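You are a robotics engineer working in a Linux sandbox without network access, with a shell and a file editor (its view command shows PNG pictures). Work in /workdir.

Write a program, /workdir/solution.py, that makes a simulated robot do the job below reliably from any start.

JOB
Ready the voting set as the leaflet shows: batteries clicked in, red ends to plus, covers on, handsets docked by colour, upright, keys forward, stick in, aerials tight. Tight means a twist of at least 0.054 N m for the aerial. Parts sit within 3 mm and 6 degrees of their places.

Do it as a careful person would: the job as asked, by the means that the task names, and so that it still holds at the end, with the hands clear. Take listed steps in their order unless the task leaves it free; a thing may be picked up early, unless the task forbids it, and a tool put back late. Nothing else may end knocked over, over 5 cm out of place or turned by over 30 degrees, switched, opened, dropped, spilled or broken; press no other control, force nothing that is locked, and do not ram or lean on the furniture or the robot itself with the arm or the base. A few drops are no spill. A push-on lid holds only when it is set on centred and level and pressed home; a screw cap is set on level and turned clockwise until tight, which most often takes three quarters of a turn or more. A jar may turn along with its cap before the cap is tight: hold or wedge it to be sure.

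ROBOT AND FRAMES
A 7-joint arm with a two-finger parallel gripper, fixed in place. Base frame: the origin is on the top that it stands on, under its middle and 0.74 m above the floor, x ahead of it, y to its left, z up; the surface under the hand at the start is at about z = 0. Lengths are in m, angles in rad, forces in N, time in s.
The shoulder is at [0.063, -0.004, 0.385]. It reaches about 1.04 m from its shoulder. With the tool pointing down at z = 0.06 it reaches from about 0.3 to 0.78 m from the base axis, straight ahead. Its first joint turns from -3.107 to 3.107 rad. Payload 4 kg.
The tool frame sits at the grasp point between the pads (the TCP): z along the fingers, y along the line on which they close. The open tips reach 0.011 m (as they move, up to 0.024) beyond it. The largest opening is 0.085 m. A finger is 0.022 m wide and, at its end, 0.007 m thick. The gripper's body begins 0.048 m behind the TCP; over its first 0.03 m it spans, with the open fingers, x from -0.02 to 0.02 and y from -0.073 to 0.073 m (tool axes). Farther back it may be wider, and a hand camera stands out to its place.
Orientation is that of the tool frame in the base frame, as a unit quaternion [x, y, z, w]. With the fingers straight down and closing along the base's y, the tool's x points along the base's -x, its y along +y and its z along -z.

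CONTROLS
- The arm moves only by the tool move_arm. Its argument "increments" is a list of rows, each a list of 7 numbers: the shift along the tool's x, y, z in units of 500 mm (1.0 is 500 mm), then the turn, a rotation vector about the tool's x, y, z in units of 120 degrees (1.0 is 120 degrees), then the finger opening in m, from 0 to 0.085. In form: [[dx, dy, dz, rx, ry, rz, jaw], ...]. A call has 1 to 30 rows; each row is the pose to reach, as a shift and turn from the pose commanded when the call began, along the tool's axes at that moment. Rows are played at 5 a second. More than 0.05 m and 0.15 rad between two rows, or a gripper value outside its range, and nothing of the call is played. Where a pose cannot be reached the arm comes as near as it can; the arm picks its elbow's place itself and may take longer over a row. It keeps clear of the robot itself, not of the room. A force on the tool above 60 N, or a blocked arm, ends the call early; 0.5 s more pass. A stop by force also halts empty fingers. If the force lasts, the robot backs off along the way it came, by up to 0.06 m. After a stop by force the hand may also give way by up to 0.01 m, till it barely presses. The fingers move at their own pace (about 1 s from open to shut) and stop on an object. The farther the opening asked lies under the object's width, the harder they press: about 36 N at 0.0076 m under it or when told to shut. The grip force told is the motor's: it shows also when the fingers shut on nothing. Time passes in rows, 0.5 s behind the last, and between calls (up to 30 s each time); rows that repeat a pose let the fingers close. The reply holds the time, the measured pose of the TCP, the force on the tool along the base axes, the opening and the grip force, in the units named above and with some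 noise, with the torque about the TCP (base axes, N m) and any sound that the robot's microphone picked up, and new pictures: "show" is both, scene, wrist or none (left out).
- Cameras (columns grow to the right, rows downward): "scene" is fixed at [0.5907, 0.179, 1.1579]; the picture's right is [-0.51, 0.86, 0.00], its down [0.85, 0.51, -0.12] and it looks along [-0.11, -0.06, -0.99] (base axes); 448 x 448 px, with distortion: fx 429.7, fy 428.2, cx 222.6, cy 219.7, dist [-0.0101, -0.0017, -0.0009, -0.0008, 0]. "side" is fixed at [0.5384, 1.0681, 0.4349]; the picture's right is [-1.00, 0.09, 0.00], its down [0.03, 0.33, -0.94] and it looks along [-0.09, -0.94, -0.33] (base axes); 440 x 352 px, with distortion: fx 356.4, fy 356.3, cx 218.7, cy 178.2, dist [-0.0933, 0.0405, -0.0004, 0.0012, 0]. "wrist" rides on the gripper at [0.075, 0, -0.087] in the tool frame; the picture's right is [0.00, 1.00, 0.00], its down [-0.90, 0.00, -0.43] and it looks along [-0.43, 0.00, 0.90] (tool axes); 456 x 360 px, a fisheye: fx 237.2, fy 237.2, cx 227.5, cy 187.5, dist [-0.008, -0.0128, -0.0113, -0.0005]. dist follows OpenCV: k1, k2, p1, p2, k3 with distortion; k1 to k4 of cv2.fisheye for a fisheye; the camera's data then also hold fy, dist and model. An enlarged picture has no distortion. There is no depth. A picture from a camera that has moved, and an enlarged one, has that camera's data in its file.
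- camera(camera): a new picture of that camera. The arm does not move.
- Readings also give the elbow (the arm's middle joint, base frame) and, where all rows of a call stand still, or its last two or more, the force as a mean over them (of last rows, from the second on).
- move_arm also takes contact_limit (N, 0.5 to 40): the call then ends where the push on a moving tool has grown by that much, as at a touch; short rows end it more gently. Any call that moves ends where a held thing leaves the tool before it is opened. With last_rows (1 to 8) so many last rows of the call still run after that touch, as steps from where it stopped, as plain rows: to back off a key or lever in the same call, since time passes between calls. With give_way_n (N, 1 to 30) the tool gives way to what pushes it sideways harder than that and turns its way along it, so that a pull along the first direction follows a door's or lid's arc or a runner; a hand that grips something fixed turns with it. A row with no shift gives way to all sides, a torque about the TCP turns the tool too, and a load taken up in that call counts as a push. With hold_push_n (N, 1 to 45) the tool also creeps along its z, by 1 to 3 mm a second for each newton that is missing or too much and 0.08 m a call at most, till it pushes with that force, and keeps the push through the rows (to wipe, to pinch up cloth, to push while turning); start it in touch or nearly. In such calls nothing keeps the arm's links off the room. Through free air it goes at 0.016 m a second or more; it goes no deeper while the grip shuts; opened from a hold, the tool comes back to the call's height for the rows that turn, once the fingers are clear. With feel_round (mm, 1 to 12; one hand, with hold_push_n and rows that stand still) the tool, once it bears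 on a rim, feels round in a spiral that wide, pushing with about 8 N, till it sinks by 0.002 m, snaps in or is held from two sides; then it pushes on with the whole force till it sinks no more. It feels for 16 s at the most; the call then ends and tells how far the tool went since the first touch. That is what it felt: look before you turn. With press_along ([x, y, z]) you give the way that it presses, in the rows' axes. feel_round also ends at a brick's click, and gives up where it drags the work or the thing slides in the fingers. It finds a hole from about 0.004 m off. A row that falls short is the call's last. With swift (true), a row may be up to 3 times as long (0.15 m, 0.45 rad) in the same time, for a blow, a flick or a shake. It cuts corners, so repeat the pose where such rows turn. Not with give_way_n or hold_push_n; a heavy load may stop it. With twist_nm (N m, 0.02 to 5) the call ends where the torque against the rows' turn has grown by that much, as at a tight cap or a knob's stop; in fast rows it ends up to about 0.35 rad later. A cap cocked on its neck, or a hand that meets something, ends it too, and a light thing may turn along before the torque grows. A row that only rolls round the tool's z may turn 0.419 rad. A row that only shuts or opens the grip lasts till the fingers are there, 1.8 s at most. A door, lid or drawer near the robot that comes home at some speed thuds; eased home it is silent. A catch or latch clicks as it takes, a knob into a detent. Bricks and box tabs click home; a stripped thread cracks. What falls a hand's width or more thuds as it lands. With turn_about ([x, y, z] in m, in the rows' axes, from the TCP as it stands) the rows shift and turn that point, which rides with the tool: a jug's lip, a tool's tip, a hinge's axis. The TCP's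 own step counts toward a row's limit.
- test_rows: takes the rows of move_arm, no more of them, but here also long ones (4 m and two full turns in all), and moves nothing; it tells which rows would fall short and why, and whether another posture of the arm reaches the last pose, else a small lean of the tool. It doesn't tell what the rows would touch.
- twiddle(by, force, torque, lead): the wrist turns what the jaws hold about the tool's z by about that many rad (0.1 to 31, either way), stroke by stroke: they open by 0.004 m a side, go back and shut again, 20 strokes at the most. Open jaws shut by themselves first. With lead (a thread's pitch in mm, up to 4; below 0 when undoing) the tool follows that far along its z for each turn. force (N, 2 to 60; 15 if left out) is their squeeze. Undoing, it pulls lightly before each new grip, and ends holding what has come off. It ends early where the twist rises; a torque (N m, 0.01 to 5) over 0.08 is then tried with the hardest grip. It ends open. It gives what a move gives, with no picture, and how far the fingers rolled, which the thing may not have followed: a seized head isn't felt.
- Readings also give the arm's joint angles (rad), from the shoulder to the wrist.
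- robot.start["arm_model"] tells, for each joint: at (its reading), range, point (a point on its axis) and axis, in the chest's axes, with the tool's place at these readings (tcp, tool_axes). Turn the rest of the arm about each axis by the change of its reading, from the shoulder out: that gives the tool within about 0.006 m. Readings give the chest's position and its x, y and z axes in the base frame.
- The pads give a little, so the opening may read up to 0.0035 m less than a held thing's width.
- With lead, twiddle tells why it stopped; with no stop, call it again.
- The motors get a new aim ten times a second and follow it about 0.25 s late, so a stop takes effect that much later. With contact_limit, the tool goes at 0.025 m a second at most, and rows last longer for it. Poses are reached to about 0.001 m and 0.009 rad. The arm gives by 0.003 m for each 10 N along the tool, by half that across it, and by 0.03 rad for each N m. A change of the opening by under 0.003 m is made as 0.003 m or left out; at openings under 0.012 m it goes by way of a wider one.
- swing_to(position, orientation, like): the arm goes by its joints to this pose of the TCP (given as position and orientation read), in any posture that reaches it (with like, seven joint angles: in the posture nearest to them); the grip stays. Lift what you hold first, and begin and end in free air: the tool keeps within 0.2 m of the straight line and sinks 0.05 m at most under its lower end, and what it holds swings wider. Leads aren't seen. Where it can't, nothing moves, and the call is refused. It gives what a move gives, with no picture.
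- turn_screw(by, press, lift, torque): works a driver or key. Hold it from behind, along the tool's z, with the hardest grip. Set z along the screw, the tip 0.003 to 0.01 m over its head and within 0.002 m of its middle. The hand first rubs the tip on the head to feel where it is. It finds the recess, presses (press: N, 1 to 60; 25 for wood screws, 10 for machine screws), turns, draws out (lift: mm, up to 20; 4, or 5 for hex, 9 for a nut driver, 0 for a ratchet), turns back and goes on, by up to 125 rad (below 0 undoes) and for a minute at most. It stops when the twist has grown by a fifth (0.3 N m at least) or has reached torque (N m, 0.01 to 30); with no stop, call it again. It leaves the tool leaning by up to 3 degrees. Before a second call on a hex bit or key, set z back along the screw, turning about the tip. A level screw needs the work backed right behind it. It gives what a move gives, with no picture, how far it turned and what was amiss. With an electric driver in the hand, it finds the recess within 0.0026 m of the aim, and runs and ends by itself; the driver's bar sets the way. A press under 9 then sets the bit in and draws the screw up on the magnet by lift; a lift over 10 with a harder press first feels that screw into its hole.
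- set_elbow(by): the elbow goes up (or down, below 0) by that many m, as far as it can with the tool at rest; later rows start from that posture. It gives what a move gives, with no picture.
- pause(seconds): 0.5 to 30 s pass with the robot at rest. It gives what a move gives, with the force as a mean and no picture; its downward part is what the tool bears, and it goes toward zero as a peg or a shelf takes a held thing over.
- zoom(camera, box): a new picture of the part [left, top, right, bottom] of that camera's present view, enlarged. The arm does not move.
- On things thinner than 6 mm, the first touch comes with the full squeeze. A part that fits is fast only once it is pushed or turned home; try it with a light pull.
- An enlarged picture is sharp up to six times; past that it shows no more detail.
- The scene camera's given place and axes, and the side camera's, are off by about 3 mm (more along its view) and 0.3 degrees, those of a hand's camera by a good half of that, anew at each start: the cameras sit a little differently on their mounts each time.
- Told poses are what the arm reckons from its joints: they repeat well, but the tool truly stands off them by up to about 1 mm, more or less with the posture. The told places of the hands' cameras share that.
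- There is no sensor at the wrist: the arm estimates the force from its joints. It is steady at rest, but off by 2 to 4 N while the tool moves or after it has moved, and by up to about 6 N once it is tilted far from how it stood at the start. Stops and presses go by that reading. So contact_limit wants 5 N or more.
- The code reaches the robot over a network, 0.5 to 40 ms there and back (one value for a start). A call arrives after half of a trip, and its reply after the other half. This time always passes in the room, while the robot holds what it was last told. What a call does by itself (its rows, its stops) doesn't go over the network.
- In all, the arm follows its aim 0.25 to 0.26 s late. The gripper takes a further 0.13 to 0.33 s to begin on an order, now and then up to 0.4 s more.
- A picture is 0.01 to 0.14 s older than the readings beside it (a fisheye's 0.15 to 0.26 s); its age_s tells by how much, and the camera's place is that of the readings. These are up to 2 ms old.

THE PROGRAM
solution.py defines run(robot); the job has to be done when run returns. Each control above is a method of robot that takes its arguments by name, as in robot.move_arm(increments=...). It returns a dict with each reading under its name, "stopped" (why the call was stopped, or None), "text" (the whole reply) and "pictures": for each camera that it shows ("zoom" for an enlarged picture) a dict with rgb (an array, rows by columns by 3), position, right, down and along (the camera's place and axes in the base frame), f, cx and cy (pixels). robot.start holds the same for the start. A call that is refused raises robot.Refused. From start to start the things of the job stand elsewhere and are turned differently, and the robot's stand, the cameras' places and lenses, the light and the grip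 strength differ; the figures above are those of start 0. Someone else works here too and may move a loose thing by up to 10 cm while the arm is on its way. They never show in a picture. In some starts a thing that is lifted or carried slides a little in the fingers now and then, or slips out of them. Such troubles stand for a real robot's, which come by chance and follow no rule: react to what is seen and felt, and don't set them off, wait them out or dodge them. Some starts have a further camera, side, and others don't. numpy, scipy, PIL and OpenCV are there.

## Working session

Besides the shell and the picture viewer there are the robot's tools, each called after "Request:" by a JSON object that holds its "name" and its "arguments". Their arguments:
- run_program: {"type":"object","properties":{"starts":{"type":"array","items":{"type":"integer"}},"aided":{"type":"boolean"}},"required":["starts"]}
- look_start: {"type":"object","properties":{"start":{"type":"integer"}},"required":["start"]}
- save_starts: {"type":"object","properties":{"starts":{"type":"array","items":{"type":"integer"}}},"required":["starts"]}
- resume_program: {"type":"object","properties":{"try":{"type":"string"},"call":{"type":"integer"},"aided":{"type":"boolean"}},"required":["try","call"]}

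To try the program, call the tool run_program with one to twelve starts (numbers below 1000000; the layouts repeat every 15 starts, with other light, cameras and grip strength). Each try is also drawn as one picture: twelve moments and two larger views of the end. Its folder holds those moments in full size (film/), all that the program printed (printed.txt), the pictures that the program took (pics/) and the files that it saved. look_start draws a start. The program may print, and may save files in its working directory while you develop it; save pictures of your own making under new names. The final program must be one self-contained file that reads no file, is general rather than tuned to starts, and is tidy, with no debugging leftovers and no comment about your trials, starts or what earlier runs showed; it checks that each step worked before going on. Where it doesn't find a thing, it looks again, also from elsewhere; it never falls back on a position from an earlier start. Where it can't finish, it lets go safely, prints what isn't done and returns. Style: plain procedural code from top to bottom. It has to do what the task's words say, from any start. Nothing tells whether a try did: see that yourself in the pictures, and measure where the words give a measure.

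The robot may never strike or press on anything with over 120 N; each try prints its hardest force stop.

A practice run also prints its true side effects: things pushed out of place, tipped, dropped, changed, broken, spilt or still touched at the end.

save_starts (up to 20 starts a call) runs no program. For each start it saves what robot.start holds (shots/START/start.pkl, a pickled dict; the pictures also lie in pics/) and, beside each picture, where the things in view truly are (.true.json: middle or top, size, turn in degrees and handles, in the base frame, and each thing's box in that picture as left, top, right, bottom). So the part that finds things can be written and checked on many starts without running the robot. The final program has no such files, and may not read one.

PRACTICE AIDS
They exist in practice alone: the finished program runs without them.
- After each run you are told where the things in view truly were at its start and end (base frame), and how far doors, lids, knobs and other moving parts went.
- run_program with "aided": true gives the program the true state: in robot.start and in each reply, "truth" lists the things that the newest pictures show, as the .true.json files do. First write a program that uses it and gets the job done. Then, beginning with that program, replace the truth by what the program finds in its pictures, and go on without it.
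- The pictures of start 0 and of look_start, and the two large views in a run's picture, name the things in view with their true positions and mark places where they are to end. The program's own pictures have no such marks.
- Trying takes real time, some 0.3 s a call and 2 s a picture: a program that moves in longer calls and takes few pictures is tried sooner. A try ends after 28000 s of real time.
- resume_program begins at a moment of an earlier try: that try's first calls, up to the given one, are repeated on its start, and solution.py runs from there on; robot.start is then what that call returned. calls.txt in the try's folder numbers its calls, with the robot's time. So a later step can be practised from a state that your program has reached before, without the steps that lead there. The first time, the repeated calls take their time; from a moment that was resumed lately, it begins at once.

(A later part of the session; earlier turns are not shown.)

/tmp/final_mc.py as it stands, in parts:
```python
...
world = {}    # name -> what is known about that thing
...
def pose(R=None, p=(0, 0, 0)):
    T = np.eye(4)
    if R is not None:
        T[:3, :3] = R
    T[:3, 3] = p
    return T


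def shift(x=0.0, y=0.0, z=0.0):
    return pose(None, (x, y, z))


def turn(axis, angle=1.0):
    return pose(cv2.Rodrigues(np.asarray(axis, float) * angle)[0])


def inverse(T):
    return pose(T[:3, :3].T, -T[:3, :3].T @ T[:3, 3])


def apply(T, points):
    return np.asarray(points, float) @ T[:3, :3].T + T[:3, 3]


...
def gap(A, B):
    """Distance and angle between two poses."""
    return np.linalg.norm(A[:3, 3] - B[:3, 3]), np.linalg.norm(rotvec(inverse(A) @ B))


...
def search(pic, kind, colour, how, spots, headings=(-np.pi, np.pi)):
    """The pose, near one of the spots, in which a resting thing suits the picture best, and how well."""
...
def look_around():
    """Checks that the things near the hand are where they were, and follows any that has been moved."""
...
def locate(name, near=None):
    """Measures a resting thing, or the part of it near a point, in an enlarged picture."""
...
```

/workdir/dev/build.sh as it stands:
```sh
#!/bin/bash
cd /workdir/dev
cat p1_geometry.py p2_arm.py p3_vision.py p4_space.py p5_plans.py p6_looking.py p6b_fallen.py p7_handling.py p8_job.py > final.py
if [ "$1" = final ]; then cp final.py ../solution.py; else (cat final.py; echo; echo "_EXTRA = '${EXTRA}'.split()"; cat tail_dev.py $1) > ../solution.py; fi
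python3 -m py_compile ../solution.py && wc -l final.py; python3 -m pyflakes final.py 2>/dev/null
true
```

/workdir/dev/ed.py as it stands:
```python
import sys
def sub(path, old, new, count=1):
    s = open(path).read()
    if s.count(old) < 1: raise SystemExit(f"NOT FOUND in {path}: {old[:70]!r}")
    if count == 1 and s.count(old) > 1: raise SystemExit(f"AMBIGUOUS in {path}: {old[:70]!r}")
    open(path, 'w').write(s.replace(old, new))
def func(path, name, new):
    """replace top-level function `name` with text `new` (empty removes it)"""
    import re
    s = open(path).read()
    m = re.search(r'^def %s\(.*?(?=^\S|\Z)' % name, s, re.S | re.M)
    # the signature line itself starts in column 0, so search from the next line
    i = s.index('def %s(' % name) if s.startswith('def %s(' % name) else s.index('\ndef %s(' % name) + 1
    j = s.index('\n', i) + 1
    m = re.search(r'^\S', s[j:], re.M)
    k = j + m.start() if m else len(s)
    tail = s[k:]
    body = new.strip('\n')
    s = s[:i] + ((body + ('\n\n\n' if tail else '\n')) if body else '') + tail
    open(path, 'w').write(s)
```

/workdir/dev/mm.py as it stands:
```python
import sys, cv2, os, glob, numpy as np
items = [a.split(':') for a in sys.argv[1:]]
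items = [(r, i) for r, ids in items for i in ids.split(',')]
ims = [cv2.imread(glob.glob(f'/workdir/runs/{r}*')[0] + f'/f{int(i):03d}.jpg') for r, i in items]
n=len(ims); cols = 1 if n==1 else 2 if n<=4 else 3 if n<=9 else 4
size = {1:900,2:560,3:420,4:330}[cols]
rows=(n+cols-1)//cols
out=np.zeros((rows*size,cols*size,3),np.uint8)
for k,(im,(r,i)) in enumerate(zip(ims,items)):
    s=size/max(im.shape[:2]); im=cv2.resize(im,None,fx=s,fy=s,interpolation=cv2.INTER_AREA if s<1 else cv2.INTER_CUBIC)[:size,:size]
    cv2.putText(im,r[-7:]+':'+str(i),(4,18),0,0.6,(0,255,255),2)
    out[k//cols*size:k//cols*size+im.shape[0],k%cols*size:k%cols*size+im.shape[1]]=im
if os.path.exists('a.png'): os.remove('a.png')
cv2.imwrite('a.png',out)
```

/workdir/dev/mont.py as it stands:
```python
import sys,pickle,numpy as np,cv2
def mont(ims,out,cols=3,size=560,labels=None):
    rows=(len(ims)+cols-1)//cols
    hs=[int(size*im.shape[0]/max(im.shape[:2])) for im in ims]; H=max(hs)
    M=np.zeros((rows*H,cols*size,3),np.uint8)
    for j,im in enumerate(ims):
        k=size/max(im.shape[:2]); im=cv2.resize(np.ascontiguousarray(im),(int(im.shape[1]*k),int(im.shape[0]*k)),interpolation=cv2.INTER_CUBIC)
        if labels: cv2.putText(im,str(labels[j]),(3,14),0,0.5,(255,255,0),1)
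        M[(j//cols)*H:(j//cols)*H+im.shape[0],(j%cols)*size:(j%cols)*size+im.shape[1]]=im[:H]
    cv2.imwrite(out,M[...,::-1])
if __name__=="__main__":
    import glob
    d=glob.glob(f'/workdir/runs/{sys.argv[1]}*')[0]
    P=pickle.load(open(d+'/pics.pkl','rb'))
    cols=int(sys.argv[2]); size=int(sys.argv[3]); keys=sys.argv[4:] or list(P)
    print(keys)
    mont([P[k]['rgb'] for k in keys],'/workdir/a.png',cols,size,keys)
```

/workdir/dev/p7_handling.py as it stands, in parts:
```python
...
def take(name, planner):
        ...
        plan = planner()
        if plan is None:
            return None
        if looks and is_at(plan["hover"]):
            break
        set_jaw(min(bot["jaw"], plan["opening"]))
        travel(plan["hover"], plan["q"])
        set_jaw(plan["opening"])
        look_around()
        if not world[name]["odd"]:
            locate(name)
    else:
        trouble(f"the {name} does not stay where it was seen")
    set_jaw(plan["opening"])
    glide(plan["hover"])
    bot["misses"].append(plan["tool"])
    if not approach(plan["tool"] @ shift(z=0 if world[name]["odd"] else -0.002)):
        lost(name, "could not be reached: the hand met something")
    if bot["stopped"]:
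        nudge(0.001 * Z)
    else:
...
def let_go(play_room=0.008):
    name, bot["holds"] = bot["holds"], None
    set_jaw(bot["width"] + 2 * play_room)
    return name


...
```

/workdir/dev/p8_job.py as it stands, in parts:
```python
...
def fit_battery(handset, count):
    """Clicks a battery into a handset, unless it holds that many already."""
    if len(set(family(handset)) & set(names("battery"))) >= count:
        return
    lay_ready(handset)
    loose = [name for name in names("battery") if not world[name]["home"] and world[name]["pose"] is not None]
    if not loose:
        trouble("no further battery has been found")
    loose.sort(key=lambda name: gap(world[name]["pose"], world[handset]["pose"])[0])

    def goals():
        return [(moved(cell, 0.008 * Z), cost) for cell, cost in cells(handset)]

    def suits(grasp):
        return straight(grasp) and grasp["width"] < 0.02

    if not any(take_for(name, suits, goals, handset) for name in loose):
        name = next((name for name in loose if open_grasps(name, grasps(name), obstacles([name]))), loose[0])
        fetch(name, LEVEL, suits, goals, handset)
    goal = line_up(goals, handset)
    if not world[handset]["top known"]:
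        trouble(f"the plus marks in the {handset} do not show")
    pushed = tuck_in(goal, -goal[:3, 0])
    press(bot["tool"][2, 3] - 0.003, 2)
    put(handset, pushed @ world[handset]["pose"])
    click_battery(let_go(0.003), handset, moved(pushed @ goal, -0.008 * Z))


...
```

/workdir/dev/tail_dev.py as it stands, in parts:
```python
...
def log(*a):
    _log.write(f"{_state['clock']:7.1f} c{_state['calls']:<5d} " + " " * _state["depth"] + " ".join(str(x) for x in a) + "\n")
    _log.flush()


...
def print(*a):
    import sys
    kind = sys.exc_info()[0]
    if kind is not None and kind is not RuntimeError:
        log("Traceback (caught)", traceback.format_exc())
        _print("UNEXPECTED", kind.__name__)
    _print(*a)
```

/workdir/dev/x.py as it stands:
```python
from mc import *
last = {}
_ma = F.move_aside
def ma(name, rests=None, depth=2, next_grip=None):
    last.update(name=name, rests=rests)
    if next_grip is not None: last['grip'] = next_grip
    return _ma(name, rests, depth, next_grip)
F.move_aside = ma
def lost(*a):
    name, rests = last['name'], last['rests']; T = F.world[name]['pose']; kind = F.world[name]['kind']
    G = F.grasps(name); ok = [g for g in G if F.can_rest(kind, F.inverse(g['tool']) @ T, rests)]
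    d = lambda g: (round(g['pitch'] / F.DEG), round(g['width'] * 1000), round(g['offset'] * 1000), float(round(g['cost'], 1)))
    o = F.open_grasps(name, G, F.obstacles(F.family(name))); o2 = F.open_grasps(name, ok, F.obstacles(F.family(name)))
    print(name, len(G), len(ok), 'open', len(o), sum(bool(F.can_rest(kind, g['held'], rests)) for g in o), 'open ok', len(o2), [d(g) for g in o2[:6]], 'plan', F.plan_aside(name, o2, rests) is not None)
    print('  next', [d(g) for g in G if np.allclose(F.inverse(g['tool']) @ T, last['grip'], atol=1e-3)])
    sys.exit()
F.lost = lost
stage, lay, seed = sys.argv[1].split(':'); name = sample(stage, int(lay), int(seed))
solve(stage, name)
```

```bash
cd /workdir/dev; cat rd.sh; ./rd.sh 043_start46 308 360 | cut -c1-120; python3 mm.py 043_start46:27,28,29,32
```

```text
#!/bin/bash
# rd.sh RUN from to : readings
d=$(ls -d /workdir/runs/$1*|head -1)
awk -v a=$2 -v b=$3 '{c=substr($2,2)+0} (c>=a && c<=b)' $d/all.txt | cut -d"${D:-q}" -f1
403.9 c308 [377.2 314.9 100.6 -91.1 -155.0 -0.7] F [1.5, 0.3, -2.2] M [-0.05, 0.24, -0.01] w 0.0141 21.0 
405.4 c312 [376.1 315.7 100.6 88.4 148.7 -4.9] F [1.1, -1.0, -2.4] M [0.15, 0.18, -0.04] w 0.0141 20.3 
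407.9 c313 [375.2 315.7 52.0 87.8 149.2 -4.9] F [0.3, 0.5, 0.9] M [-0.01, 0.17, 0.04] w 0.0141 20.7 
408.8 c314 [374.9 315.9 49.8 88.6 149.0 -3.8] F [1.7, 0.5, -2.0] M [-0.17, 0.19, 0.05] w 0.0141 20.9 
409.8 c315 [375.8 316.4 49.7 88.4 148.6 -5.5] F [1.1, 0.0, -2.1] M [-0.01, 0.15, 0.06] w 0.0141 20.7 
410.6 c316 [375.9 316.4 49.2 88.4 148.6 -5.5] F [1.5, 0.1, -2.6] M [-0.07, 0.14, 0.02] w 0.0141 20.7 
411.4 c317 [375.8 316.6 48.3 88.4 148.6 -5.5] F [1.4, 1.2, -2.7] M [-0.21, 0.09, -0.01] w 0.0141 21.0 
412.1 c318 [375.7 316.4 47.1 88.4 148.6 -5.5] F [1.6, 1.5, -2.2] M [-0.22, 0.09, -0.04] w 0.0141 21.3 
412.8 c319 [376.0 316.5 45.8 88.4 148.6 -5.5] F [1.9, 1.4, -2.2] M [-0.23, 0.2, 0.05] w 0.0141 20.6 
413.5 c320 [376.0 316.6 44.9 88.4 148.6 -5.5] F [1.8, 1.0, -2.3] M [-0.13, 0.23, 0.03] w 0.0141 20.3 
414.3 c321 [375.8 316.5 43.5 88.4 148.6 -5.5] F [1.8, 0.9, -1.8] M [-0.12, 0.29, -0.04] w 0.0141 20.1 
415.8 c322 [373.8 319.7 44.6 88.4 148.6 -5.5] F [2.1, -1.5, -2.8] M [0.3, 0.24, -0.04] w 0.0141 20.7 
417.1 c323 [373.7 318.9 41.7 91.7 154.1 1.4] F [0.3, -2.1, -2.7] M [0.32, 0.06, 0.14] w 0.0141 20.9 
417.9 c324 [374.2 319.0 40.9 91.7 154.1 1.3] F [-0.2, -1.1, -1.6] M [0.17, -0.02, 0.04] w 0.0141 20.7 
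418.6 c325 [374.4 319.0 40.2 91.7 154.1 1.3] F [-0.3, -0.5, -0.6] M [0.17, -0.08, -0.02] w 0.0141 20.4 
420.0 c326 [374.0 318.7 40.3 91.7 154.1 1.3] F [-0.9, 0.0, -1.2] M [0.04, 0.01, -0.05] w 0.0198 0.1 
420.7 c327 [374.1 319.0 58.6 91.7 154.1 1.6] F [1.4, 0.6, -3.1] M [-0.02, 0.22, -0.06] w 0.0198 0.1 
421.9 c328 [374.1 319.0 58.4 91.7 154.1 1.6] F [1.2, 0.5, -2.9] M [-0.02, 0.21, -0.06] w 0.0 22.5 
422.6 c329 [375.0 318.7 54.3 -91.9 -154.6 0.9] F [0.6, -0.1, -0.4] M [-0.01, 0.06, 0.15] w 0.0 22.0 
423.5 c330 [375.7 318.7 50.5 91.8 154.3 0.5] F [0.6, 0.1, 0.2] M [0.07, 0.04, 0.19] w 0.0 22.6 
424.4 c331 [375.2 318.5 49.6 91.9 154.7 -0.5] F [0.2, 0.5, -1.2] M [0.0, 0.03, 0.02] w 0.0 22.4 
425.4 c332 [375.1 318.5 49.6 91.7 154.6 0.2] F [1.1, 0.4, -0.9] M [0.02, 0.11, 0.06] w 0.0 22.2 
426.1 c333 [375.8 318.9 48.3 91.6 154.5 0.2] F [0.2, 0.6, 2.4] M [-0.06, -0.13, 0.03] w 0.0 22.6 
426.8 c334 [377.5 320.0 46.6 91.8 154.4 0.5] F [2.1, 0.5, 4.3] M [-0.02, -0.03, -0.03] w 0.0 23.0 
427.5 c335 [374.8 318.0 40.4 91.8 154.5 0.2] F [2.0, 0.9, -0.7] M [-0.1, 0.36, -0.02] w 0.0 22.8 
428.3 c336 [375.6 318.9 39.9 91.8 154.5 0.2] F [2.1, 0.1, 2.6] M [0.05, 0.29, 0.07] w 0.0 22.7 
429.0 c337 [375.6 318.9 39.9 91.8 154.4 0.2] F [2.2, 0.2, 3.5] M [0.04, 0.26, 0.07] w 0.0 22.3 
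429.7 c338 [375.6 318.9 39.8 91.8 154.5 0.2] F [1.6, -0.7, 7.6] M [0.03, 0.32, 0.07] w 0.0 22.7 
430.4 c339 [375.6 318.9 39.8 91.8 154.5 0.2] F [1.1, -1.1, 10.0] M [0.0, 0.33, 0.09] w 0.0 22.5 
431.2 c340 [375.7 319.0 39.8 91.8 154.5 0.2] F [0.7, -1.5, 12.0] M [-0.02, 0.36, 0.07] w 0.0 22.9 
431.9 c341 [375.7 319.0 39.8 91.8 154.5 0.2] F [0.2, -1.7, 14.3] M [-0.04, 0.37, 0.08] w 0.0 22.1 
432.6 c342 [375.7 319.0 39.8 91.8 154.5 0.2] F [-0.8, -1.0, 16.3] M [-0.05, 0.4, 0.06] w 0.0 22.4 
433.4 c343 [375.7 319.0 39.7 91.9 154.6 0.0] F [-1.7, -1.9, 20.5] M [-0.05, 0.44, 0.07] w 0.0 22.7 
434.1 c344 [375.6 318.9 39.7 91.9 154.6 0.4] F [0.3, -1.2, 21.5] M [-0.03, 0.45, 0.1] w 0.0 22.8 
434.8 c345 [375.7 318.9 39.7 91.9 154.6 0.4] F [-1.4, -2.2, 24.2] M [-0.06, 0.44, 0.05] w 0.0 22.5 
435.5 c346 [375.6 318.9 39.7 91.8 154.5 0.7] F [-0.3, 0.2, 25.2] M [-0.07, 0.41, 0.06] w 0.0 23.2 
436.2 c347 [375.6 318.8 39.7 91.8 154.5 0.7] F [-0.6, -0.1, 27.4] M [-0.1, 0.44, 0.06] w 0.0 22.9 
437.0 c348 [375.6 318.8 39.7 91.8 154.5 0.7] F [-0.9, -0.7, 29.5] M [-0.08, 0.44, 0.07] w 0.0 22.4 
437.7 c349 [375.6 318.8 39.7 91.8 154.5 0.7] F [-1.5, -1.1, 31.7] M [-0.09, 0.45, 0.06] w 0.0 22.5 
438.4 c350 [375.6 318.8 39.7 91.8 154.4 0.7] F [0.3, -2.1, 33.3] M [-0.09, 0.48, 0.1] w 0.0 22.4 
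439.2 c351 [375.6 318.8 39.7 91.8 154.4 0.7] F [-0.9, -1.4, 35.3] M [-0.09, 0.47, 0.07] w 0.0 22.4 
439.9 c352 [375.6 318.8 39.6 91.8 154.4 0.7] F [-1.3, -1.7, 37.6] M [-0.13, 0.48, 0.06] w 0.0 22.2 
440.6 c353 [375.5 318.8 39.6 91.6 154.5 1.3] F [0.0, -1.2, 40.7] M [-0.11, 0.45, 0.08] w 0.0 22.3 
441.3 c354 [375.5 318.8 39.6 91.6 154.5 1.3] F [0.1, -1.3, 41.0] M [-0.1, 0.45, 0.07] w 0.0 22.6 
442.1 c355 [375.5 318.8 39.6 91.6 154.5 1.3] F [-0.2, -1.5, 42.9] M [-0.12, 0.46, 0.09] w 0.0 22.1 
442.8 c356 [375.5 318.8 39.6 91.6 154.5 1.3] F [-0.7, -2.2, 45.2] M [-0.12, 0.49, 0.08] w 0.0 22.5 
443.5 c357 [375.5 318.8 39.6 91.6 154.5 1.3] F [-1.9, -1.3, 47.1] M [-0.15, 0.49, 0.07] w 0.0 22.6 
444.6 c358 [375.6 318.9 39.8 91.8 154.5 0.5] F [1.1, 1.1, 9.5] M [0.02, 0.27, 0.07] w 0.0 22.2 
445.6 c359 [374.7 317.6 87.0 91.6 154.5 0.2] F [0.9, -0.4, -3.4] M [0.06, 0.09, -0.06] w 0.0 22.4 
448.1 c360 [499.1 40.6 213.7 160.2 82.1 0.5] F [0.7, 2.3, -3.1] M [-0.31, 0.04, -0.05] w 0.0 22.7 
```

View /workdir/dev/a.png

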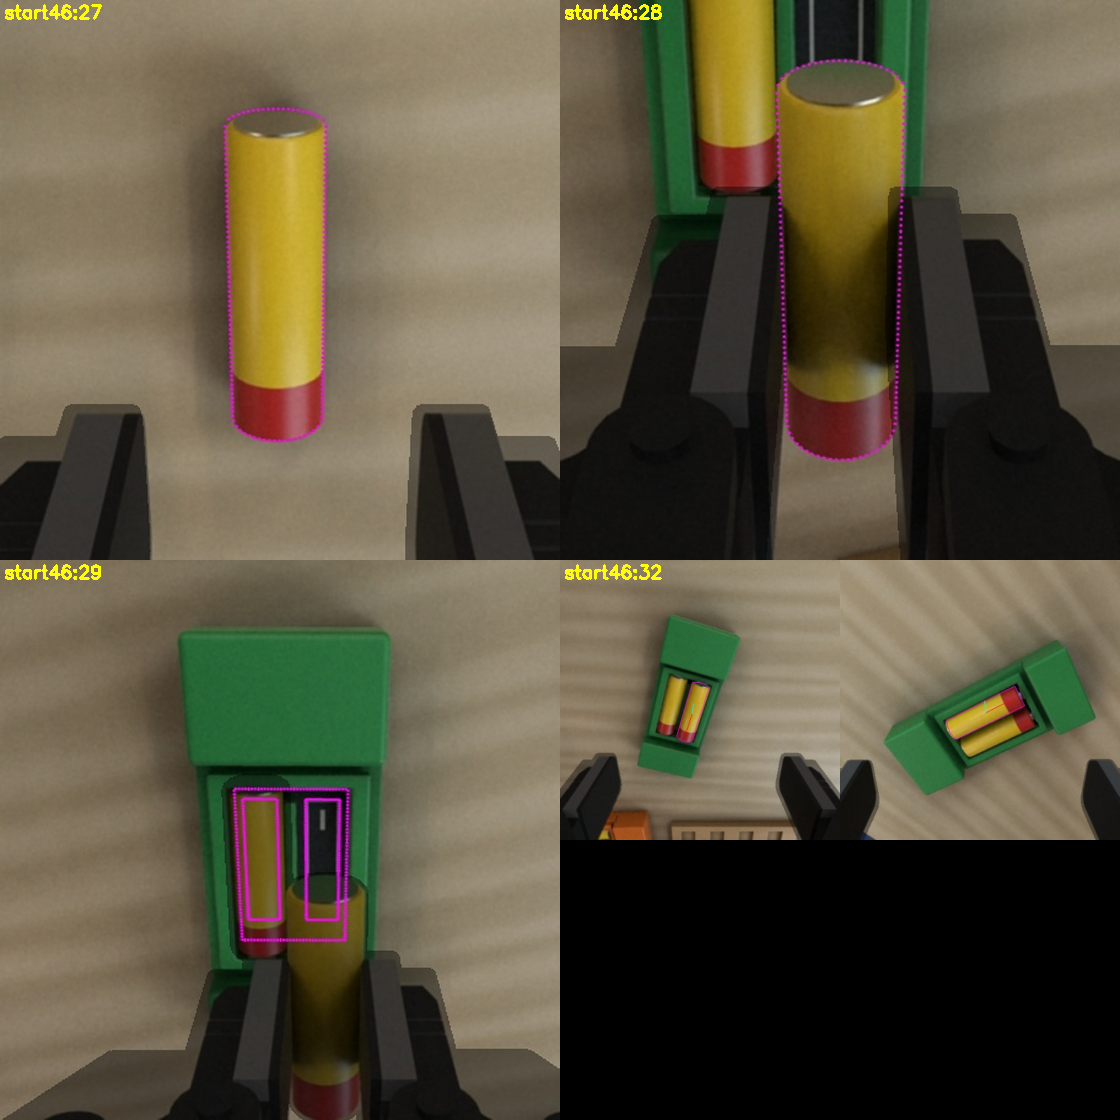

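```bash
cd /workdir/dev; cat > t_press.py <<'E'
from ld import *
import re
rows = []
for d in sorted(glob.glob('/workdir/runs/04[2-9]*')):
    lines = open(d + '/log.txt').read().split('\n'); hs = None; count = {}
    for i, l in enumerate(lines):
        m = re.search(r'line_up fn (\w+ handset)', l)
        if m: hs = m[1]
        m = re.search(r'press_home \[(.*)\] 0.0040', l)
        if m and hs and 'let_go' in lines[i - 2]:
            p = np.array(eval(m[1])); count[hs] = count.get(hs, 0) + 1
            for l2 in lines[i + 1:]:
                if ('move_aside ' + hs) in l2 or 'trouble' in l2 and hs in l2: break
                m2 = re.search(r'locate f\d+ ' + hs + r'.* at \[(.*)\]', l2)
                if m2:
                    v = np.array(m2[1].split(), float); T = F.pose(F.turn(v[3:] * F.DEG)[:3, :3], v[:3] / 1000)
                    r = F.apply(F.inverse(T), p) * 1000
                    rows.append((count[hs], r[0] - 3, abs(r[1]) - 9)); break
rows = np.array(rows)
for k in (1, 2):
    r = rows[rows[:, 0] == k]
    print(k, len(r), 'along', np.round(np.percentile(r[:, 1], [5, 25, 50, 75, 95]), 1), 'outward', np.round(np.sort(r[:, 2]), 1))
E
python3 t_press.py; cat o1.txt | grep -v " OK "
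```

```text
1 40 along [-1.  -0.1  0.5  1.   1.8] outward [-3.6 -3.4 -3.3 -3.2 -3.  -3.  -3.  -2.9 -2.8 -2.7 -2.6 -2.5 -2.4 -2.3
 -2.3 -2.2 -2.  -1.8 -1.8 -1.7 -1.6 -1.6 -1.5 -1.4 -1.2 -1.1 -0.9 -0.9
 -0.5 -0.4 -0.3 -0.2 -0.1 -0.1 -0.   0.1  0.5  0.6  0.8  2.6]
2 38 along [-1.6 -0.6  0.1  0.7  2.2] outward [ 1.9  2.1  2.1  2.2  2.3  2.3  2.5  2.5  2.5  2.6  2.6  2.6  2.7  2.7
  2.7  2.8  2.8  2.8  2.9  2.9  2.9  3.   3.1  3.2  3.2  3.2  3.8  3.9
  4.   4.   4.1  4.2  4.2  4.2  4.6  4.6  4.6 13.4]
```

```bash
cd /workdir/dev; cat > e.py <<'E'
from ed import *
sub('p8_job.py', 'let_go(0.003)', 'let_go(0.0016)')
sub('p7_handling.py', '''        look_around()
        if not world[name]["odd"]:
            locate(name)
    else:
''', '''        before = world[name]["pose"]
        look_around()
        if not world[name]["odd"]:
            locate(name)
        if looks and np.all(np.less(gap(before, world[name]["pose"]), (0.003, 0.05))):
            plan["tool"] = world[name]["pose"] @ inverse(plan["held"])
            plan["hover"] = plan["tool"] @ shift(z=-0.055)
            break
    else:
''')
E
python3 e.py; ./build.sh; sleep 420; cat o1.txt | grep -v " OK "
```

```text
2477 final.py
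stick 140 of 140
aerial 140 of 140
```

```bash
cd /workdir/dev; cat slip.sh slip_x.py | head -60; sleep 100; cat o1.txt | tail -4
```

```text
#!/bin/bash
# slip.sh SEED CHANCE BUDGET
cd /workdir/dev
sed -e "s/SEED/$1/" -e "s/CHANCE/$2/" -e "s/BUDGET/$3/" slip_x.py > x.py; EXTRA="drag_out" ./build.sh x.py

_dice = np.random.default_rng(SEED)
_budget = BUDGET
_follow2 = follow


def follow(way):
    kind = world[bot["holds"]]["kind"]
    length = np.cumsum([0] + [gap(a, b)[0] for a, b in zip(way, way[1:])])
    if _budget.get(kind, 0) and _dice.random() < CHANCE:
        _budget[kind] -= 1
        k = int(np.searchsorted(length, _dice.uniform(-0.03, min(0.3, length[-1]))))
        if k:
            _follow2(way[:k + 1])
        log("TEST drop", bot["holds"], show(world[bot["holds"]]["pose"]))
        bot["robot"].move_arm(increments=[[0, 0, 0, 0, 0, 0, min(0.085, bot["width"] + 0.01)]] * 2)
        play([LEVEL] * 3)
    return _follow2(way)
13:12 OK [228.  30. -16.] ly -190 ! drag25 ! aeri 4s
14:12 OK [163.  -2. -14.] ly -162 ! drag50 ! aeri aeri 4s
aerial 140 of 140
10:4 OK [-67. -75. -15.] ly -234 hand hand ! drag90 ! batt 8s
```

```bash
cd /workdir/dev; pkill -f mc.py; sed -i 's/^_dice = np.random.default_rng(SEED)/_dice = np.random.default_rng(SEED + int(time.time() * 1000) % 100000)/' slip_x.py; ./slip.sh 5 0.4 '{"battery":1,"cover":2,"handset":3,"stick":2,"aerial":3}'
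```

```text
2477 final.py
```

Request:
{"name": "run_program", "arguments": {"starts": [46,49,57,50,35,14,11,19], "aided": true}}

```text
start 46: the program ran to its end; ended at 2403 s after 1708 calls; force stops 0; side effects: none; picture: runs/044_start46/film.png
truly, at the start (base frame, m): voting dock middle [0.399, -0.06, 0.027], turned -134.0 degrees; blue voting handset middle [0.269, -0.001, 0.012], turned -154.0 degrees; green voting handset middle [0.153, -0.148, 0.012], turned -149.0 degrees; orange voting handset middle [0.387, 0.119, 0.012], turned -135.0 degrees; battery middle [0.556, 0.467, 0.007], turned -142.0 degrees; battery middle [0.454, 0.382, 0.007], turned -83.0 degrees; blue battery cover middle [0.749, 0.225, 0.006], turned -170.0 degrees; battery middle [0.314, 0.14, 0.007], turned -59.0 degrees; battery middle [0.679, 0.363, 0.007], turned -31.0 degrees; green battery cover middle [0.609, 0.044, 0.006], turned -156.0 degrees; battery middle [0.696, -0.047, 0.007], turned -13.0 degrees; battery middle [0.21, 0.076, 0.007], turned -137.0 degrees; orange battery cover middle [0.71, 0.122, 0.006], turned -117.0 degrees; aerial middle [0.253, -0.221, 0.05], turned -128.0 degrees; aerial middle [0.192, -0.3, 0.05], turned -128.0 degrees; receiver stick middle [0.223, -0.26, 0.035], turned -128.0 degrees
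truly, at the end (base frame, m): voting dock middle [0.399, -0.06, 0.027], turned -134.0 degrees; blue voting handset middle [0.443, 0.008, 0.083], turned -44.0 degrees; green voting handset middle [0.387, -0.048, 0.083], turned -45.0 degrees; orange voting handset middle [0.332, -0.106, 0.083], turned -44.0 degrees; battery middle [0.394, -0.042, 0.086], turned -134.0 degrees; battery middle [0.338, -0.1, 0.086], turned -134.0 degrees; blue battery cover middle [0.448, 0.003, 0.086], turned -48.0 degrees; battery middle [0.326, -0.112, 0.086], turned 44.0 degrees; battery middle [0.381, -0.055, 0.086], turned 46.0 degrees; green battery cover middle [0.392, -0.053, 0.086], turned 6.0 degrees; battery middle [0.437, 0.001, 0.086], turned 45.0 degrees; battery middle [0.45, 0.014, 0.086], turned -133.0 degrees; orange battery cover middle [0.336, -0.11, 0.086], turned -127.0 degrees; aerial middle [0.347, -0.173, 0.091], turned -85.0 degrees; aerial middle [0.51, -0.006, 0.091], turned -85.0 degrees; receiver stick middle [0.399, -0.116, 0.058], turned 46.0 degrees
batteries in the orange handset: the battery 4 slipped out of the fingers
batteries in the orange handset: the battery 6 slipped out of the fingers
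batteries in the orange handset: the battery 6 slipped out of the fingers
batteries in the green handset: the green handset slipped out of the fingers
batteries in the green handset: the green handset slipped out of the fingers
the blue cover: the blue cover slipped out of the fingers
the blue cover: the blue cover slipped out of the fingers
docking the orange handset: the orange handset slipped out of the fingers
the stick: the stick slipped out of the fingers
the stick: the stick slipped out of the fingers
the left aerial: the aerial 2 slipped out of the fingers
the right aerial: the aerial 2 lies where the hand cannot get at it
the right aerial: the aerial 2 lies where the hand cannot get at it
the right aerial: the aerial 2 lies where the hand cannot get at it
the right aerial: the aerial 2 slipped out of the fingers
the right aerial: the aerial 2 slipped out of the fingers
the right aerial: the aerial 2 cannot be brought to its place in this grip
the right aerial: the aerial 2 slipped out of the fingers
The voting set is ready.

start 49: the program ran to its end; ended at 1806 s after 1333 calls; force stops 0; side effects: none; picture: runs/044_start49/film.png
truly, at the start (base frame, m): voting dock middle [0.67, -0.14, 0.027], turned 134.0 degrees; blue voting handset middle [0.638, -0.263, 0.012], turned -44.0 degrees; green voting handset middle [0.544, -0.407, 0.012], turned -73.0 degrees; orange voting handset middle [0.475, -0.172, 0.012], turned 84.0 degrees; battery middle [0.289, -0.13, 0.007], turned -24.0 degrees; battery middle [0.364, 0.082, 0.007], turned -159.0 degrees; blue battery cover middle [0.313, 0.182, 0.006], turned -68.0 degrees; battery middle [0.366, -0.305, 0.007], turned 141.0 degrees; battery middle [0.195, -0.189, 0.007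], turned 106.0 degrees; green battery cover middle [0.481, 0.056, 0.006], turned 75.0 degrees; battery middle [0.507, -0.039, 0.007], turned 106.0 degrees; battery middle [0.386, 0.22, 0.007], turned -104.0 degrees; orange battery cover middle [0.477, 0.198, 0.006], turned -14.0 degrees; aerial middle [0.746, -0.32, 0.05], turned -45.0 degrees; aerial middle [0.817, -0.39, 0.05], turned -45.0 degrees; receiver stick middle [0.781, -0.355, 0.035], turned -45.0 degrees
truly, at the end (base frame, m): voting dock middle [0.669, -0.14, 0.027], turned 134.0 degrees; blue voting handset middle [0.736, -0.186, 0.083], turned -138.0 degrees; green voting handset middle [0.681, -0.128, 0.083], turned -136.0 degrees; orange voting handset middle [0.625, -0.071, 0.083], turned -136.0 degrees; battery middle [0.742, -0.192, 0.086], turned 134.0 degrees; battery middle [0.674, -0.122, 0.086], turned -46.0 degrees; blue battery cover middle [0.731, -0.19, 0.086], turned -134.0 degrees; battery middle [0.631, -0.077, 0.086], turned -78.0 degrees; battery middle [0.729, -0.18, 0.086], turned -46.0 degrees; green battery cover middle [0.677, -0.132, 0.086], turned -41.0 degrees; battery middle [0.618, -0.065, 0.086], turned 142.0 degrees; battery middle [0.687, -0.135, 0.086], turned -46.0 degrees; orange battery cover middle [0.621, -0.075, 0.086], turned 39.0 degrees; aerial middle [0.721, -0.253, 0.091], turned 1.0 degrees; aerial middle [0.557, -0.085, 0.091], turned 2.0 degrees; receiver stick middle [0.613, -0.139, 0.058], turned 131.0 degrees
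batteries in the orange handset: the battery 3 slipped out of the fingers
the orange cover: the orange cover slipped out of the fingers
docking the blue handset: the blue handset slipped out of the fingers
docking the blue handset: the blue handset slipped out of the fingers
the stick: the stick slipped out of the fingers
the stick: the stick slipped out of the fingers
The voting set is ready.

start 57: the program ran to its end; ended at 1912 s after 1527 calls; force stops 2, the hardest at 66 N; side effects: none; picture: runs/044_start57/film.png
truly, at the start (base frame, m): voting dock middle [0.443, -0.006, 0.027], turned -135.0 degrees; blue voting handset middle [0.349, 0.077, 0.012], turned -138.0 degrees; green voting handset middle [0.195, 0.046, 0.012], turned -147.0 degrees; orange voting handset middle [0.399, 0.28, 0.012], turned -165.0 degrees; battery middle [0.667, 0.077, 0.007], turned -30.0 degrees; battery middle [0.582, 0.458, 0.007], turned 46.0 degrees; blue battery cover middle [0.777, 0.407, 0.006], turned -102.0 degrees; battery middle [0.836, 0.181, 0.007], turned 166.0 degrees; battery middle [0.609, 0.241, 0.007], turned 46.0 degrees; green battery cover middle [0.607, 0.153, 0.006], turned -110.0 degrees; battery middle [0.478, 0.2, 0.007], turned 0.0 degrees; battery middle [0.42, 0.156, 0.007], turned 16.0 degrees; orange battery cover middle [0.715, 0.189, 0.006], turned -111.0 degrees; aerial middle [0.324, -0.181, 0.05], turned -152.0 degrees; aerial middle [0.235, -0.228, 0.05], turned -152.0 degrees; receiver stick middle [0.28, -0.204, 0.035], turned -152.0 degrees
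truly, at the end (base frame, m): voting dock middle [0.443, -0.006, 0.027], turned -135.0 degrees; blue voting handset middle [0.489, 0.061, 0.083], turned -50.0 degrees; green voting handset middle [0.432, 0.005, 0.083], turned -45.0 degrees; orange voting handset middle [0.375, -0.052, 0.083], turned -45.0 degrees; battery middle [0.483, 0.054, 0.086], turned 45.0 degrees; battery middle [0.439, 0.011, 0.086], turned 40.0 degrees; blue battery cover middle [0.493, 0.057, 0.086], turned 43.0 degrees; battery middle [0.496, 0.067, 0.086], turned 45.0 degrees; battery middle [0.426, -0.002, 0.086], turned 43.0 degrees; green battery cover middle [0.436, 0.0, 0.086], turned -120.0 degrees; battery middle [0.382, -0.046, 0.086], turned -134.0 degrees; battery middle [0.369, -0.059, 0.086], turned 44.0 degrees; orange battery cover middle [0.379, -0.056, 0.086], turned -59.0 degrees; aerial middle [0.324, -0.181, 0.05], turned -152.0 degrees; aerial middle [0.235, -0.228, 0.05], turned -152.0 degrees; receiver stick middle [0.429, 0.289, 0.023], turned -179.0 degrees
batteries in the green handset: the green handset slipped out of the fingers
batteries in the blue handset: the battery 6 slipped out of the fingers
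docking the orange handset: the orange handset slipped out of the fingers
docking the blue handset: the blue handset slipped out of the fingers
the stick: the stick slipped out of the fingers
the stick: the stick slipped out of the fingers
the stick: the stick did not come to rest as planned
the stick: the stick did not click in
the stick: the stick did not come to rest as planned
the stick: the stick does not show clearly
the stick: the stick does not show clearly
the stick: the stick did not click in
the stick: the stick did not come to rest as planned
the stick: the stick did not come to rest as planned
the stick: the stick does not show clearly
the stick: the stick does not show clearly
Not done: the stick; the left aerial; the right aerial

start 50: the program ran to its end; ended at 2012 s after 1478 calls; force stops 0; side effects: none; picture: runs/044_start50/film.png
truly, at the start (base frame, m): voting dock middle [0.66, -0.171, 0.027], turned -52.0 degrees; blue voting handset middle [0.559, -0.303, 0.012], turned 132.0 degrees; green voting handset middle [0.667, -0.402, 0.012], turned -47.0 degrees; orange voting handset middle [0.456, -0.187, 0.012], turned -45.0 degrees; battery middle [0.29, 0.225, 0.007], turned -123.0 degrees; battery middle [0.453, 0.176, 0.007], turned -18.0 degrees; blue battery cover middle [0.304, 0.128, 0.006], turned 80.0 degrees; battery middle [0.51, 0.042, 0.007], turned -25.0 degrees; battery middle [0.272, -0.124, 0.007], turned -131.0 degrees; green battery cover middle [0.483, -0.038, 0.006], turned -106.0 degrees; battery middle [0.354, -0.204, 0.007], turned -127.0 degrees; battery middle [0.48, -0.325, 0.007], turned 50.0 degrees; orange battery cover middle [0.409, 0.091, 0.006], turned -43.0 degrees; aerial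 middle [0.72, -0.36, 0.05], turned -41.0 degrees; aerial middle [0.795, -0.426, 0.05], turned -41.0 degrees; receiver stick middle [0.758, -0.393, 0.035], turned -41.0 degrees
truly, at the end (base frame, m): voting dock middle [0.632, -0.166, 0.027], turned -56.0 degrees; blue voting handset middle [0.574, -0.109, 0.083], turned 33.0 degrees; green voting handset middle [0.62, -0.175, 0.083], turned 32.0 degrees; orange voting handset middle [0.664, -0.242, 0.083], turned 32.0 degrees; battery middle [0.58, -0.116, 0.086], turned 124.0 degrees; battery middle [0.625, -0.182, 0.086], turned 124.0 degrees; blue battery cover middle [0.579, -0.105, 0.086], turned -158.0 degrees; battery middle [0.615, -0.167, 0.086], turned -56.0 degrees; battery middle [0.569, -0.101, 0.086], turned -56.0 degrees; green battery cover middle [0.625, -0.172, 0.086], turned -48.0 degrees; battery middle [0.659, -0.234, 0.086], turned -56.0 degrees; battery middle [0.669, -0.249, 0.086], turned -56.0 degrees; orange battery cover middle [0.669, -0.238, 0.086], turned -49.0 degrees; aerial middle [0.601, -0.046, 0.091], turned -5.0 degrees; aerial middle [0.733, -0.239, 0.091], turned 97.0 degrees; receiver stick middle [0.688, -0.177, 0.058], turned -56.0 degrees
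batteries in the green handset: the battery 5 slipped out of the fingers
the orange cover: the orange cover slipped out of the fingers
docking the orange handset: the orange handset slipped out of the fingers
docking the green handset: the green handset slipped out of the fingers
docking the green handset: the green handset slipped out of the fingers
the right aerial: the aerial 2 slipped out of the fingers
the right aerial: the aerial 2 slipped out of the fingers
the right aerial: the aerial 2 lies where the hand cannot get at it
the right aerial: the aerial 2 lies where the hand cannot get at it
the right aerial: the aerial 2 lies where the hand cannot get at it
the right aerial: the aerial 2 slipped out of the fingers
The voting set is ready.

start 35: the program ran to its end; ended at 2091 s after 1546 calls; force stops 0; side effects: none; picture: runs/044_start35/film.png
truly, at the start (base frame, m): voting dock middle [0.66, -0.171, 0.027], turned -52.0 degrees; blue voting handset middle [0.559, -0.303, 0.012], turned 132.0 degrees; green voting handset middle [0.667, -0.401, 0.012], turned -47.0 degrees; orange voting handset middle [0.456, -0.187, 0.012], turned -45.0 degrees; battery middle [0.29, 0.225, 0.007], turned -123.0 degrees; battery middle [0.453, 0.176, 0.007], turned -18.0 degrees; blue battery cover middle [0.304, 0.128, 0.006], turned 80.0 degrees; battery middle [0.51, 0.042, 0.007], turned -25.0 degrees; battery middle [0.272, -0.124, 0.007], turned -131.0 degrees; green battery cover middle [0.483, -0.038, 0.006], turned -106.0 degrees; battery middle [0.354, -0.204, 0.007], turned -127.0 degrees; battery middle [0.48, -0.325, 0.007], turned 50.0 degrees; orange battery cover middle [0.409, 0.091, 0.006], turned -43.0 degrees;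 aerial middle [0.72, -0.36, 0.05], turned -41.0 degrees; aerial middle [0.796, -0.426, 0.05], turned -41.0 degrees; receiver stick middle [0.758, -0.393, 0.035], turned -41.0 degrees
truly, at the end (base frame, m): voting dock middle [0.632, -0.165, 0.027], turned -59.0 degrees; blue voting handset middle [0.577, -0.104, 0.083], turned 30.0 degrees; green voting handset middle [0.618, -0.173, 0.083], turned 30.0 degrees; orange voting handset middle [0.658, -0.242, 0.083], turned 31.0 degrees; battery middle [0.582, -0.112, 0.086], turned 119.0 degrees; battery middle [0.623, -0.181, 0.086], turned 115.0 degrees; blue battery cover middle [0.582, -0.101, 0.086], turned -150.0 degrees; battery middle [0.614, -0.165, 0.086], turned 119.0 degrees; battery middle [0.573, -0.096, 0.086], turned -58.0 degrees; green battery cover middle [0.623, -0.17, 0.086], turned 36.0 degrees; battery middle [0.663, -0.249, 0.086], turned -54.0 degrees; battery middle [0.654, -0.234, 0.086], turned -34.0 degrees; orange battery cover middle [0.663, -0.239, 0.086], turned 27.0 degrees; aerial middle [0.609, -0.043, 0.091], turned 29.0 degrees; aerial middle [0.727, -0.245, 0.091], turned -80.0 degrees; receiver stick middle [0.687, -0.18, 0.058], turned -60.0 degrees
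batteries in the orange handset: the battery 5 slipped out of the fingers
batteries in the green handset: the green handset slipped out of the fingers
docking the orange handset: the orange handset slipped out of the fingers
docking the green handset: the green handset slipped out of the fingers
docking the green handset: the green handset slipped out of the fingers
the left aerial: the aerial 1 slipped out of the fingers
the left aerial: the aerial 1 slipped out of the fingers
the left aerial: the aerial 1 slipped out of the fingers
the left aerial: the aerial 1 slipped out of the fingers
the right aerial: the aerial 2 does not go in
the right aerial: the aerial 2 did not come to rest as planned
The voting set is ready.

start 14: the program ran to its end; ended at 2246 s after 1641 calls; force stops 0; side effects: none; picture: runs/044_start14/film.png
truly, at the start (base frame, m): voting dock middle [0.384, -0.076, 0.027], turned -134.0 degrees; blue voting handset middle [0.21, 0.012, 0.012], turned 124.0 degrees; green voting handset middle [0.129, -0.153, 0.012], turned -111.0 degrees; orange voting handset middle [0.326, 0.178, 0.012], turned -55.0 degrees; battery middle [0.656, 0.323, 0.007], turned -11.0 degrees; battery middle [0.69, 0.022, 0.007], turned -74.0 degrees; blue battery cover middle [0.838, 0.203, 0.006], turned -168.0 degrees; battery middle [0.419, 0.372, 0.007], turned 34.0 degrees; battery middle [0.533, 0.021, 0.007], turned -54.0 degrees; green battery cover middle [0.606, 0.073, 0.006], turned -145.0 degrees; battery middle [0.502, 0.359, 0.007], turned -161.0 degrees; battery middle [0.489, 0.442, 0.007], turned 12.0 degrees; orange battery cover middle [0.64, 0.199, 0.006], turned -68.0 degrees; aerial middle [0.291, -0.25,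 0.05], turned -169.0 degrees; aerial middle [0.193, -0.27, 0.05], turned -169.0 degrees; receiver stick middle [0.242, -0.26, 0.035], turned -169.0 degrees
truly, at the end (base frame, m): voting dock middle [0.384, -0.076, 0.027], turned -134.0 degrees; blue voting handset middle [0.428, -0.007, 0.083], turned -45.0 degrees; green voting handset middle [0.372, -0.065, 0.083], turned -44.0 degrees; orange voting handset middle [0.318, -0.122, 0.083], turned -45.0 degrees; battery middle [0.379, -0.059, 0.086], turned 45.0 degrees; battery middle [0.423, -0.014, 0.086], turned 46.0 degrees; blue battery cover middle [0.433, -0.012, 0.086], turned -3.0 degrees; battery middle [0.312, -0.129, 0.086], turned 46.0 degrees; battery middle [0.435, -0.001, 0.086], turned 46.0 degrees; green battery cover middle [0.377, -0.069, 0.086], turned 138.0 degrees; battery middle [0.324, -0.116, 0.086], turned -134.0 degrees; battery middle [0.367, -0.072, 0.086], turned 45.0 degrees; orange battery cover middle [0.322, -0.127, 0.086], turned -101.0 degrees; aerial middle [0.495, -0.021, 0.091], turned -131.0 degrees; aerial middle [0.333, -0.189, 0.091], turned 36.0 degrees; receiver stick middle [0.385, -0.132, 0.058], turned -134.0 degrees
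batteries in the blue handset: the blue handset slipped out of the fingers
batteries in the blue handset: the blue handset slipped out of the fingers
batteries in the blue handset: the battery 4 slipped out of the fingers
the orange cover: the orange cover slipped out of the fingers
the orange cover: the orange cover slipped out of the fingers
the blue cover: the blue cover did not click on
the blue cover: the blue cover did not come to rest as planned
the blue cover: the blue cover did not come to rest as planned
docking the orange handset: the orange handset slipped out of the fingers
the left aerial: the aerial 1 slipped out of the fingers
The voting set is ready.

start 11: the program ran to its end; ended at 1903 s after 1358 calls; force stops 0; side effects: none; picture: runs/044_start11/film.png
truly, at the start (base frame, m): voting dock middle [0.513, 0.015, 0.027], turned -144.0 degrees; blue voting handset middle [0.341, 0.106, 0.012], turned 122.0 degrees; green voting handset middle [0.229, -0.002, 0.012], turned -124.0 degrees; orange voting handset middle [0.391, 0.317, 0.012], turned -71.0 degrees; battery middle [0.466, 0.229, 0.007], turned 37.0 degrees; battery middle [0.482, 0.176, 0.007], turned -102.0 degrees; blue battery cover middle [0.782, 0.361, 0.006], turned 90.0 degrees; battery middle [0.752, 0.174, 0.007], turned 28.0 degrees; battery middle [0.565, 0.459, 0.007], turned 34.0 degrees; green battery cover middle [0.616, 0.196, 0.006], turned -45.0 degrees; battery middle [0.805, 0.15, 0.007], turned 35.0 degrees; battery middle [0.513, 0.35, 0.007], turned 136.0 degrees; orange battery cover middle [0.695, 0.244, 0.006], turned -114.0 degrees; aerial middle [0.364, -0.109, 0.05], turned -103.0 degrees; aerial middle [0.342, -0.206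, 0.05], turned -103.0 degrees; receiver stick middle [0.353, -0.157, 0.035], turned -103.0 degrees
truly, at the end (base frame, m): voting dock middle [0.513, 0.014, 0.027], turned -144.0 degrees; blue voting handset middle [0.569, 0.073, 0.083], turned -55.0 degrees; green voting handset middle [0.504, 0.027, 0.083], turned -54.0 degrees; orange voting handset middle [0.439, -0.02, 0.083], turned -57.0 degrees; battery middle [0.447, -0.016, 0.086], turned -135.0 degrees; battery middle [0.512, 0.031, 0.086], turned -144.0 degrees; blue battery cover middle [0.572, 0.068, 0.086], turned 156.0 degrees; battery middle [0.497, 0.021, 0.086], turned 36.0 degrees; battery middle [0.576, 0.078, 0.086], turned -145.0 degrees; green battery cover middle [0.508, 0.022, 0.086], turned -60.0 degrees; battery middle [0.562, 0.067, 0.086], turned 36.0 degrees; battery middle [0.432, -0.026, 0.086], turned -145.0 degrees; orange battery cover middle [0.442, -0.025, 0.086], turned -90.0 degrees; aerial middle [0.633, 0.048, 0.091], turned -96.0 degrees; aerial middle [0.442, -0.089, 0.091], turned -120.0 degrees; receiver stick middle [0.504, -0.042, 0.058], turned -144.0 degrees
batteries in the orange handset: the battery 2 slipped out of the fingers
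the orange cover: the orange cover slipped out of the fingers
the orange cover: the orange cover slipped out of the fingers
docking the orange handset: the orange handset slipped out of the fingers
docking the orange handset: the orange handset slipped out of the fingers
docking the orange handset: the orange handset slipped out of the fingers
the stick: the stick slipped out of the fingers
the stick: the stick does not show clearly
the stick: the stick slipped out of the fingers
The voting set is ready.

start 19: the program ran to its end; ended at 2020 s after 1447 calls; force stops 0; side effects: none; picture: runs/044_start19/film.png
truly, at the start (base frame, m): voting dock middle [0.67, -0.14, 0.027], turned 134.0 degrees; blue voting handset middle [0.638, -0.263, 0.012], turned -44.0 degrees; green voting handset middle [0.544, -0.407, 0.012], turned -73.0 degrees; orange voting handset middle [0.475, -0.172, 0.012], turned 84.0 degrees; battery middle [0.289, -0.13, 0.007], turned -24.0 degrees; battery middle [0.364, 0.082, 0.007], turned -159.0 degrees; blue battery cover middle [0.313, 0.182, 0.006], turned -68.0 degrees; battery middle [0.366, -0.305, 0.007], turned 141.0 degrees; battery middle [0.195, -0.189, 0.007], turned 106.0 degrees; green battery cover middle [0.481, 0.056, 0.006], turned 75.0 degrees; battery middle [0.507, -0.039, 0.007], turned 106.0 degrees; battery middle [0.386, 0.22, 0.007], turned -104.0 degrees; orange battery cover middle [0.477, 0.198, 0.006], turned -14.0 degrees; aerial middle [0.746, -0.32, 0.05], turned -45.0 degrees; aerial middle [0.817, -0.39, 0.05], turned -45.0 degrees; receiver stick middle [0.781, -0.355, 0.035], turned -45.0 degrees
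truly, at the end (base frame, m): voting dock middle [0.67, -0.139, 0.027], turned 134.0 degrees; blue voting handset middle [0.737, -0.186, 0.083], turned -136.0 degrees; green voting handset middle [0.682, -0.128, 0.083], turned -136.0 degrees; orange voting handset middle [0.626, -0.071, 0.083], turned -138.0 degrees; battery middle [0.742, -0.193, 0.086], turned 135.0 degrees; battery middle [0.675, -0.122, 0.086], turned 140.0 degrees; blue battery cover middle [0.732, -0.19, 0.086], turned -134.0 degrees; battery middle [0.62, -0.065, 0.086], turned 134.0 degrees; battery middle [0.73, -0.18, 0.086], turned -108.0 degrees; green battery cover middle [0.678, -0.133, 0.086], turned 107.0 degrees; battery middle [0.632, -0.078, 0.086], turned -47.0 degrees; battery middle [0.688, -0.135, 0.086], turned -48.0 degrees; orange battery cover middle [0.622, -0.075, 0.086], turned 103.0 degrees; aerial middle [0.721, -0.253, 0.091], turned -163.0 degrees; aerial middle [0.558, -0.085, 0.091], turned -43.0 degrees; receiver stick middle [0.613, -0.138, 0.058], turned -45.0 degrees
batteries in the green handset: the battery 6 slipped out of the fingers
the orange cover: the orange cover slipped out of the fingers
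the orange cover: the orange cover slipped out of the fingers
docking the orange handset: the orange handset did not come to rest as planned
docking the orange handset: the orange handset slipped out of the fingers
docking the blue handset: the blue handset slipped out of the fingers
the stick: the stick slipped out of the fingers
the stick: the stick slipped out of the fingers
the left aerial: the aerial 1 slipped out of the fingers
the left aerial: the aerial 1 slipped out of the fingers
the left aerial: the aerial 1 slipped out of the fingers
The voting set is ready.
```

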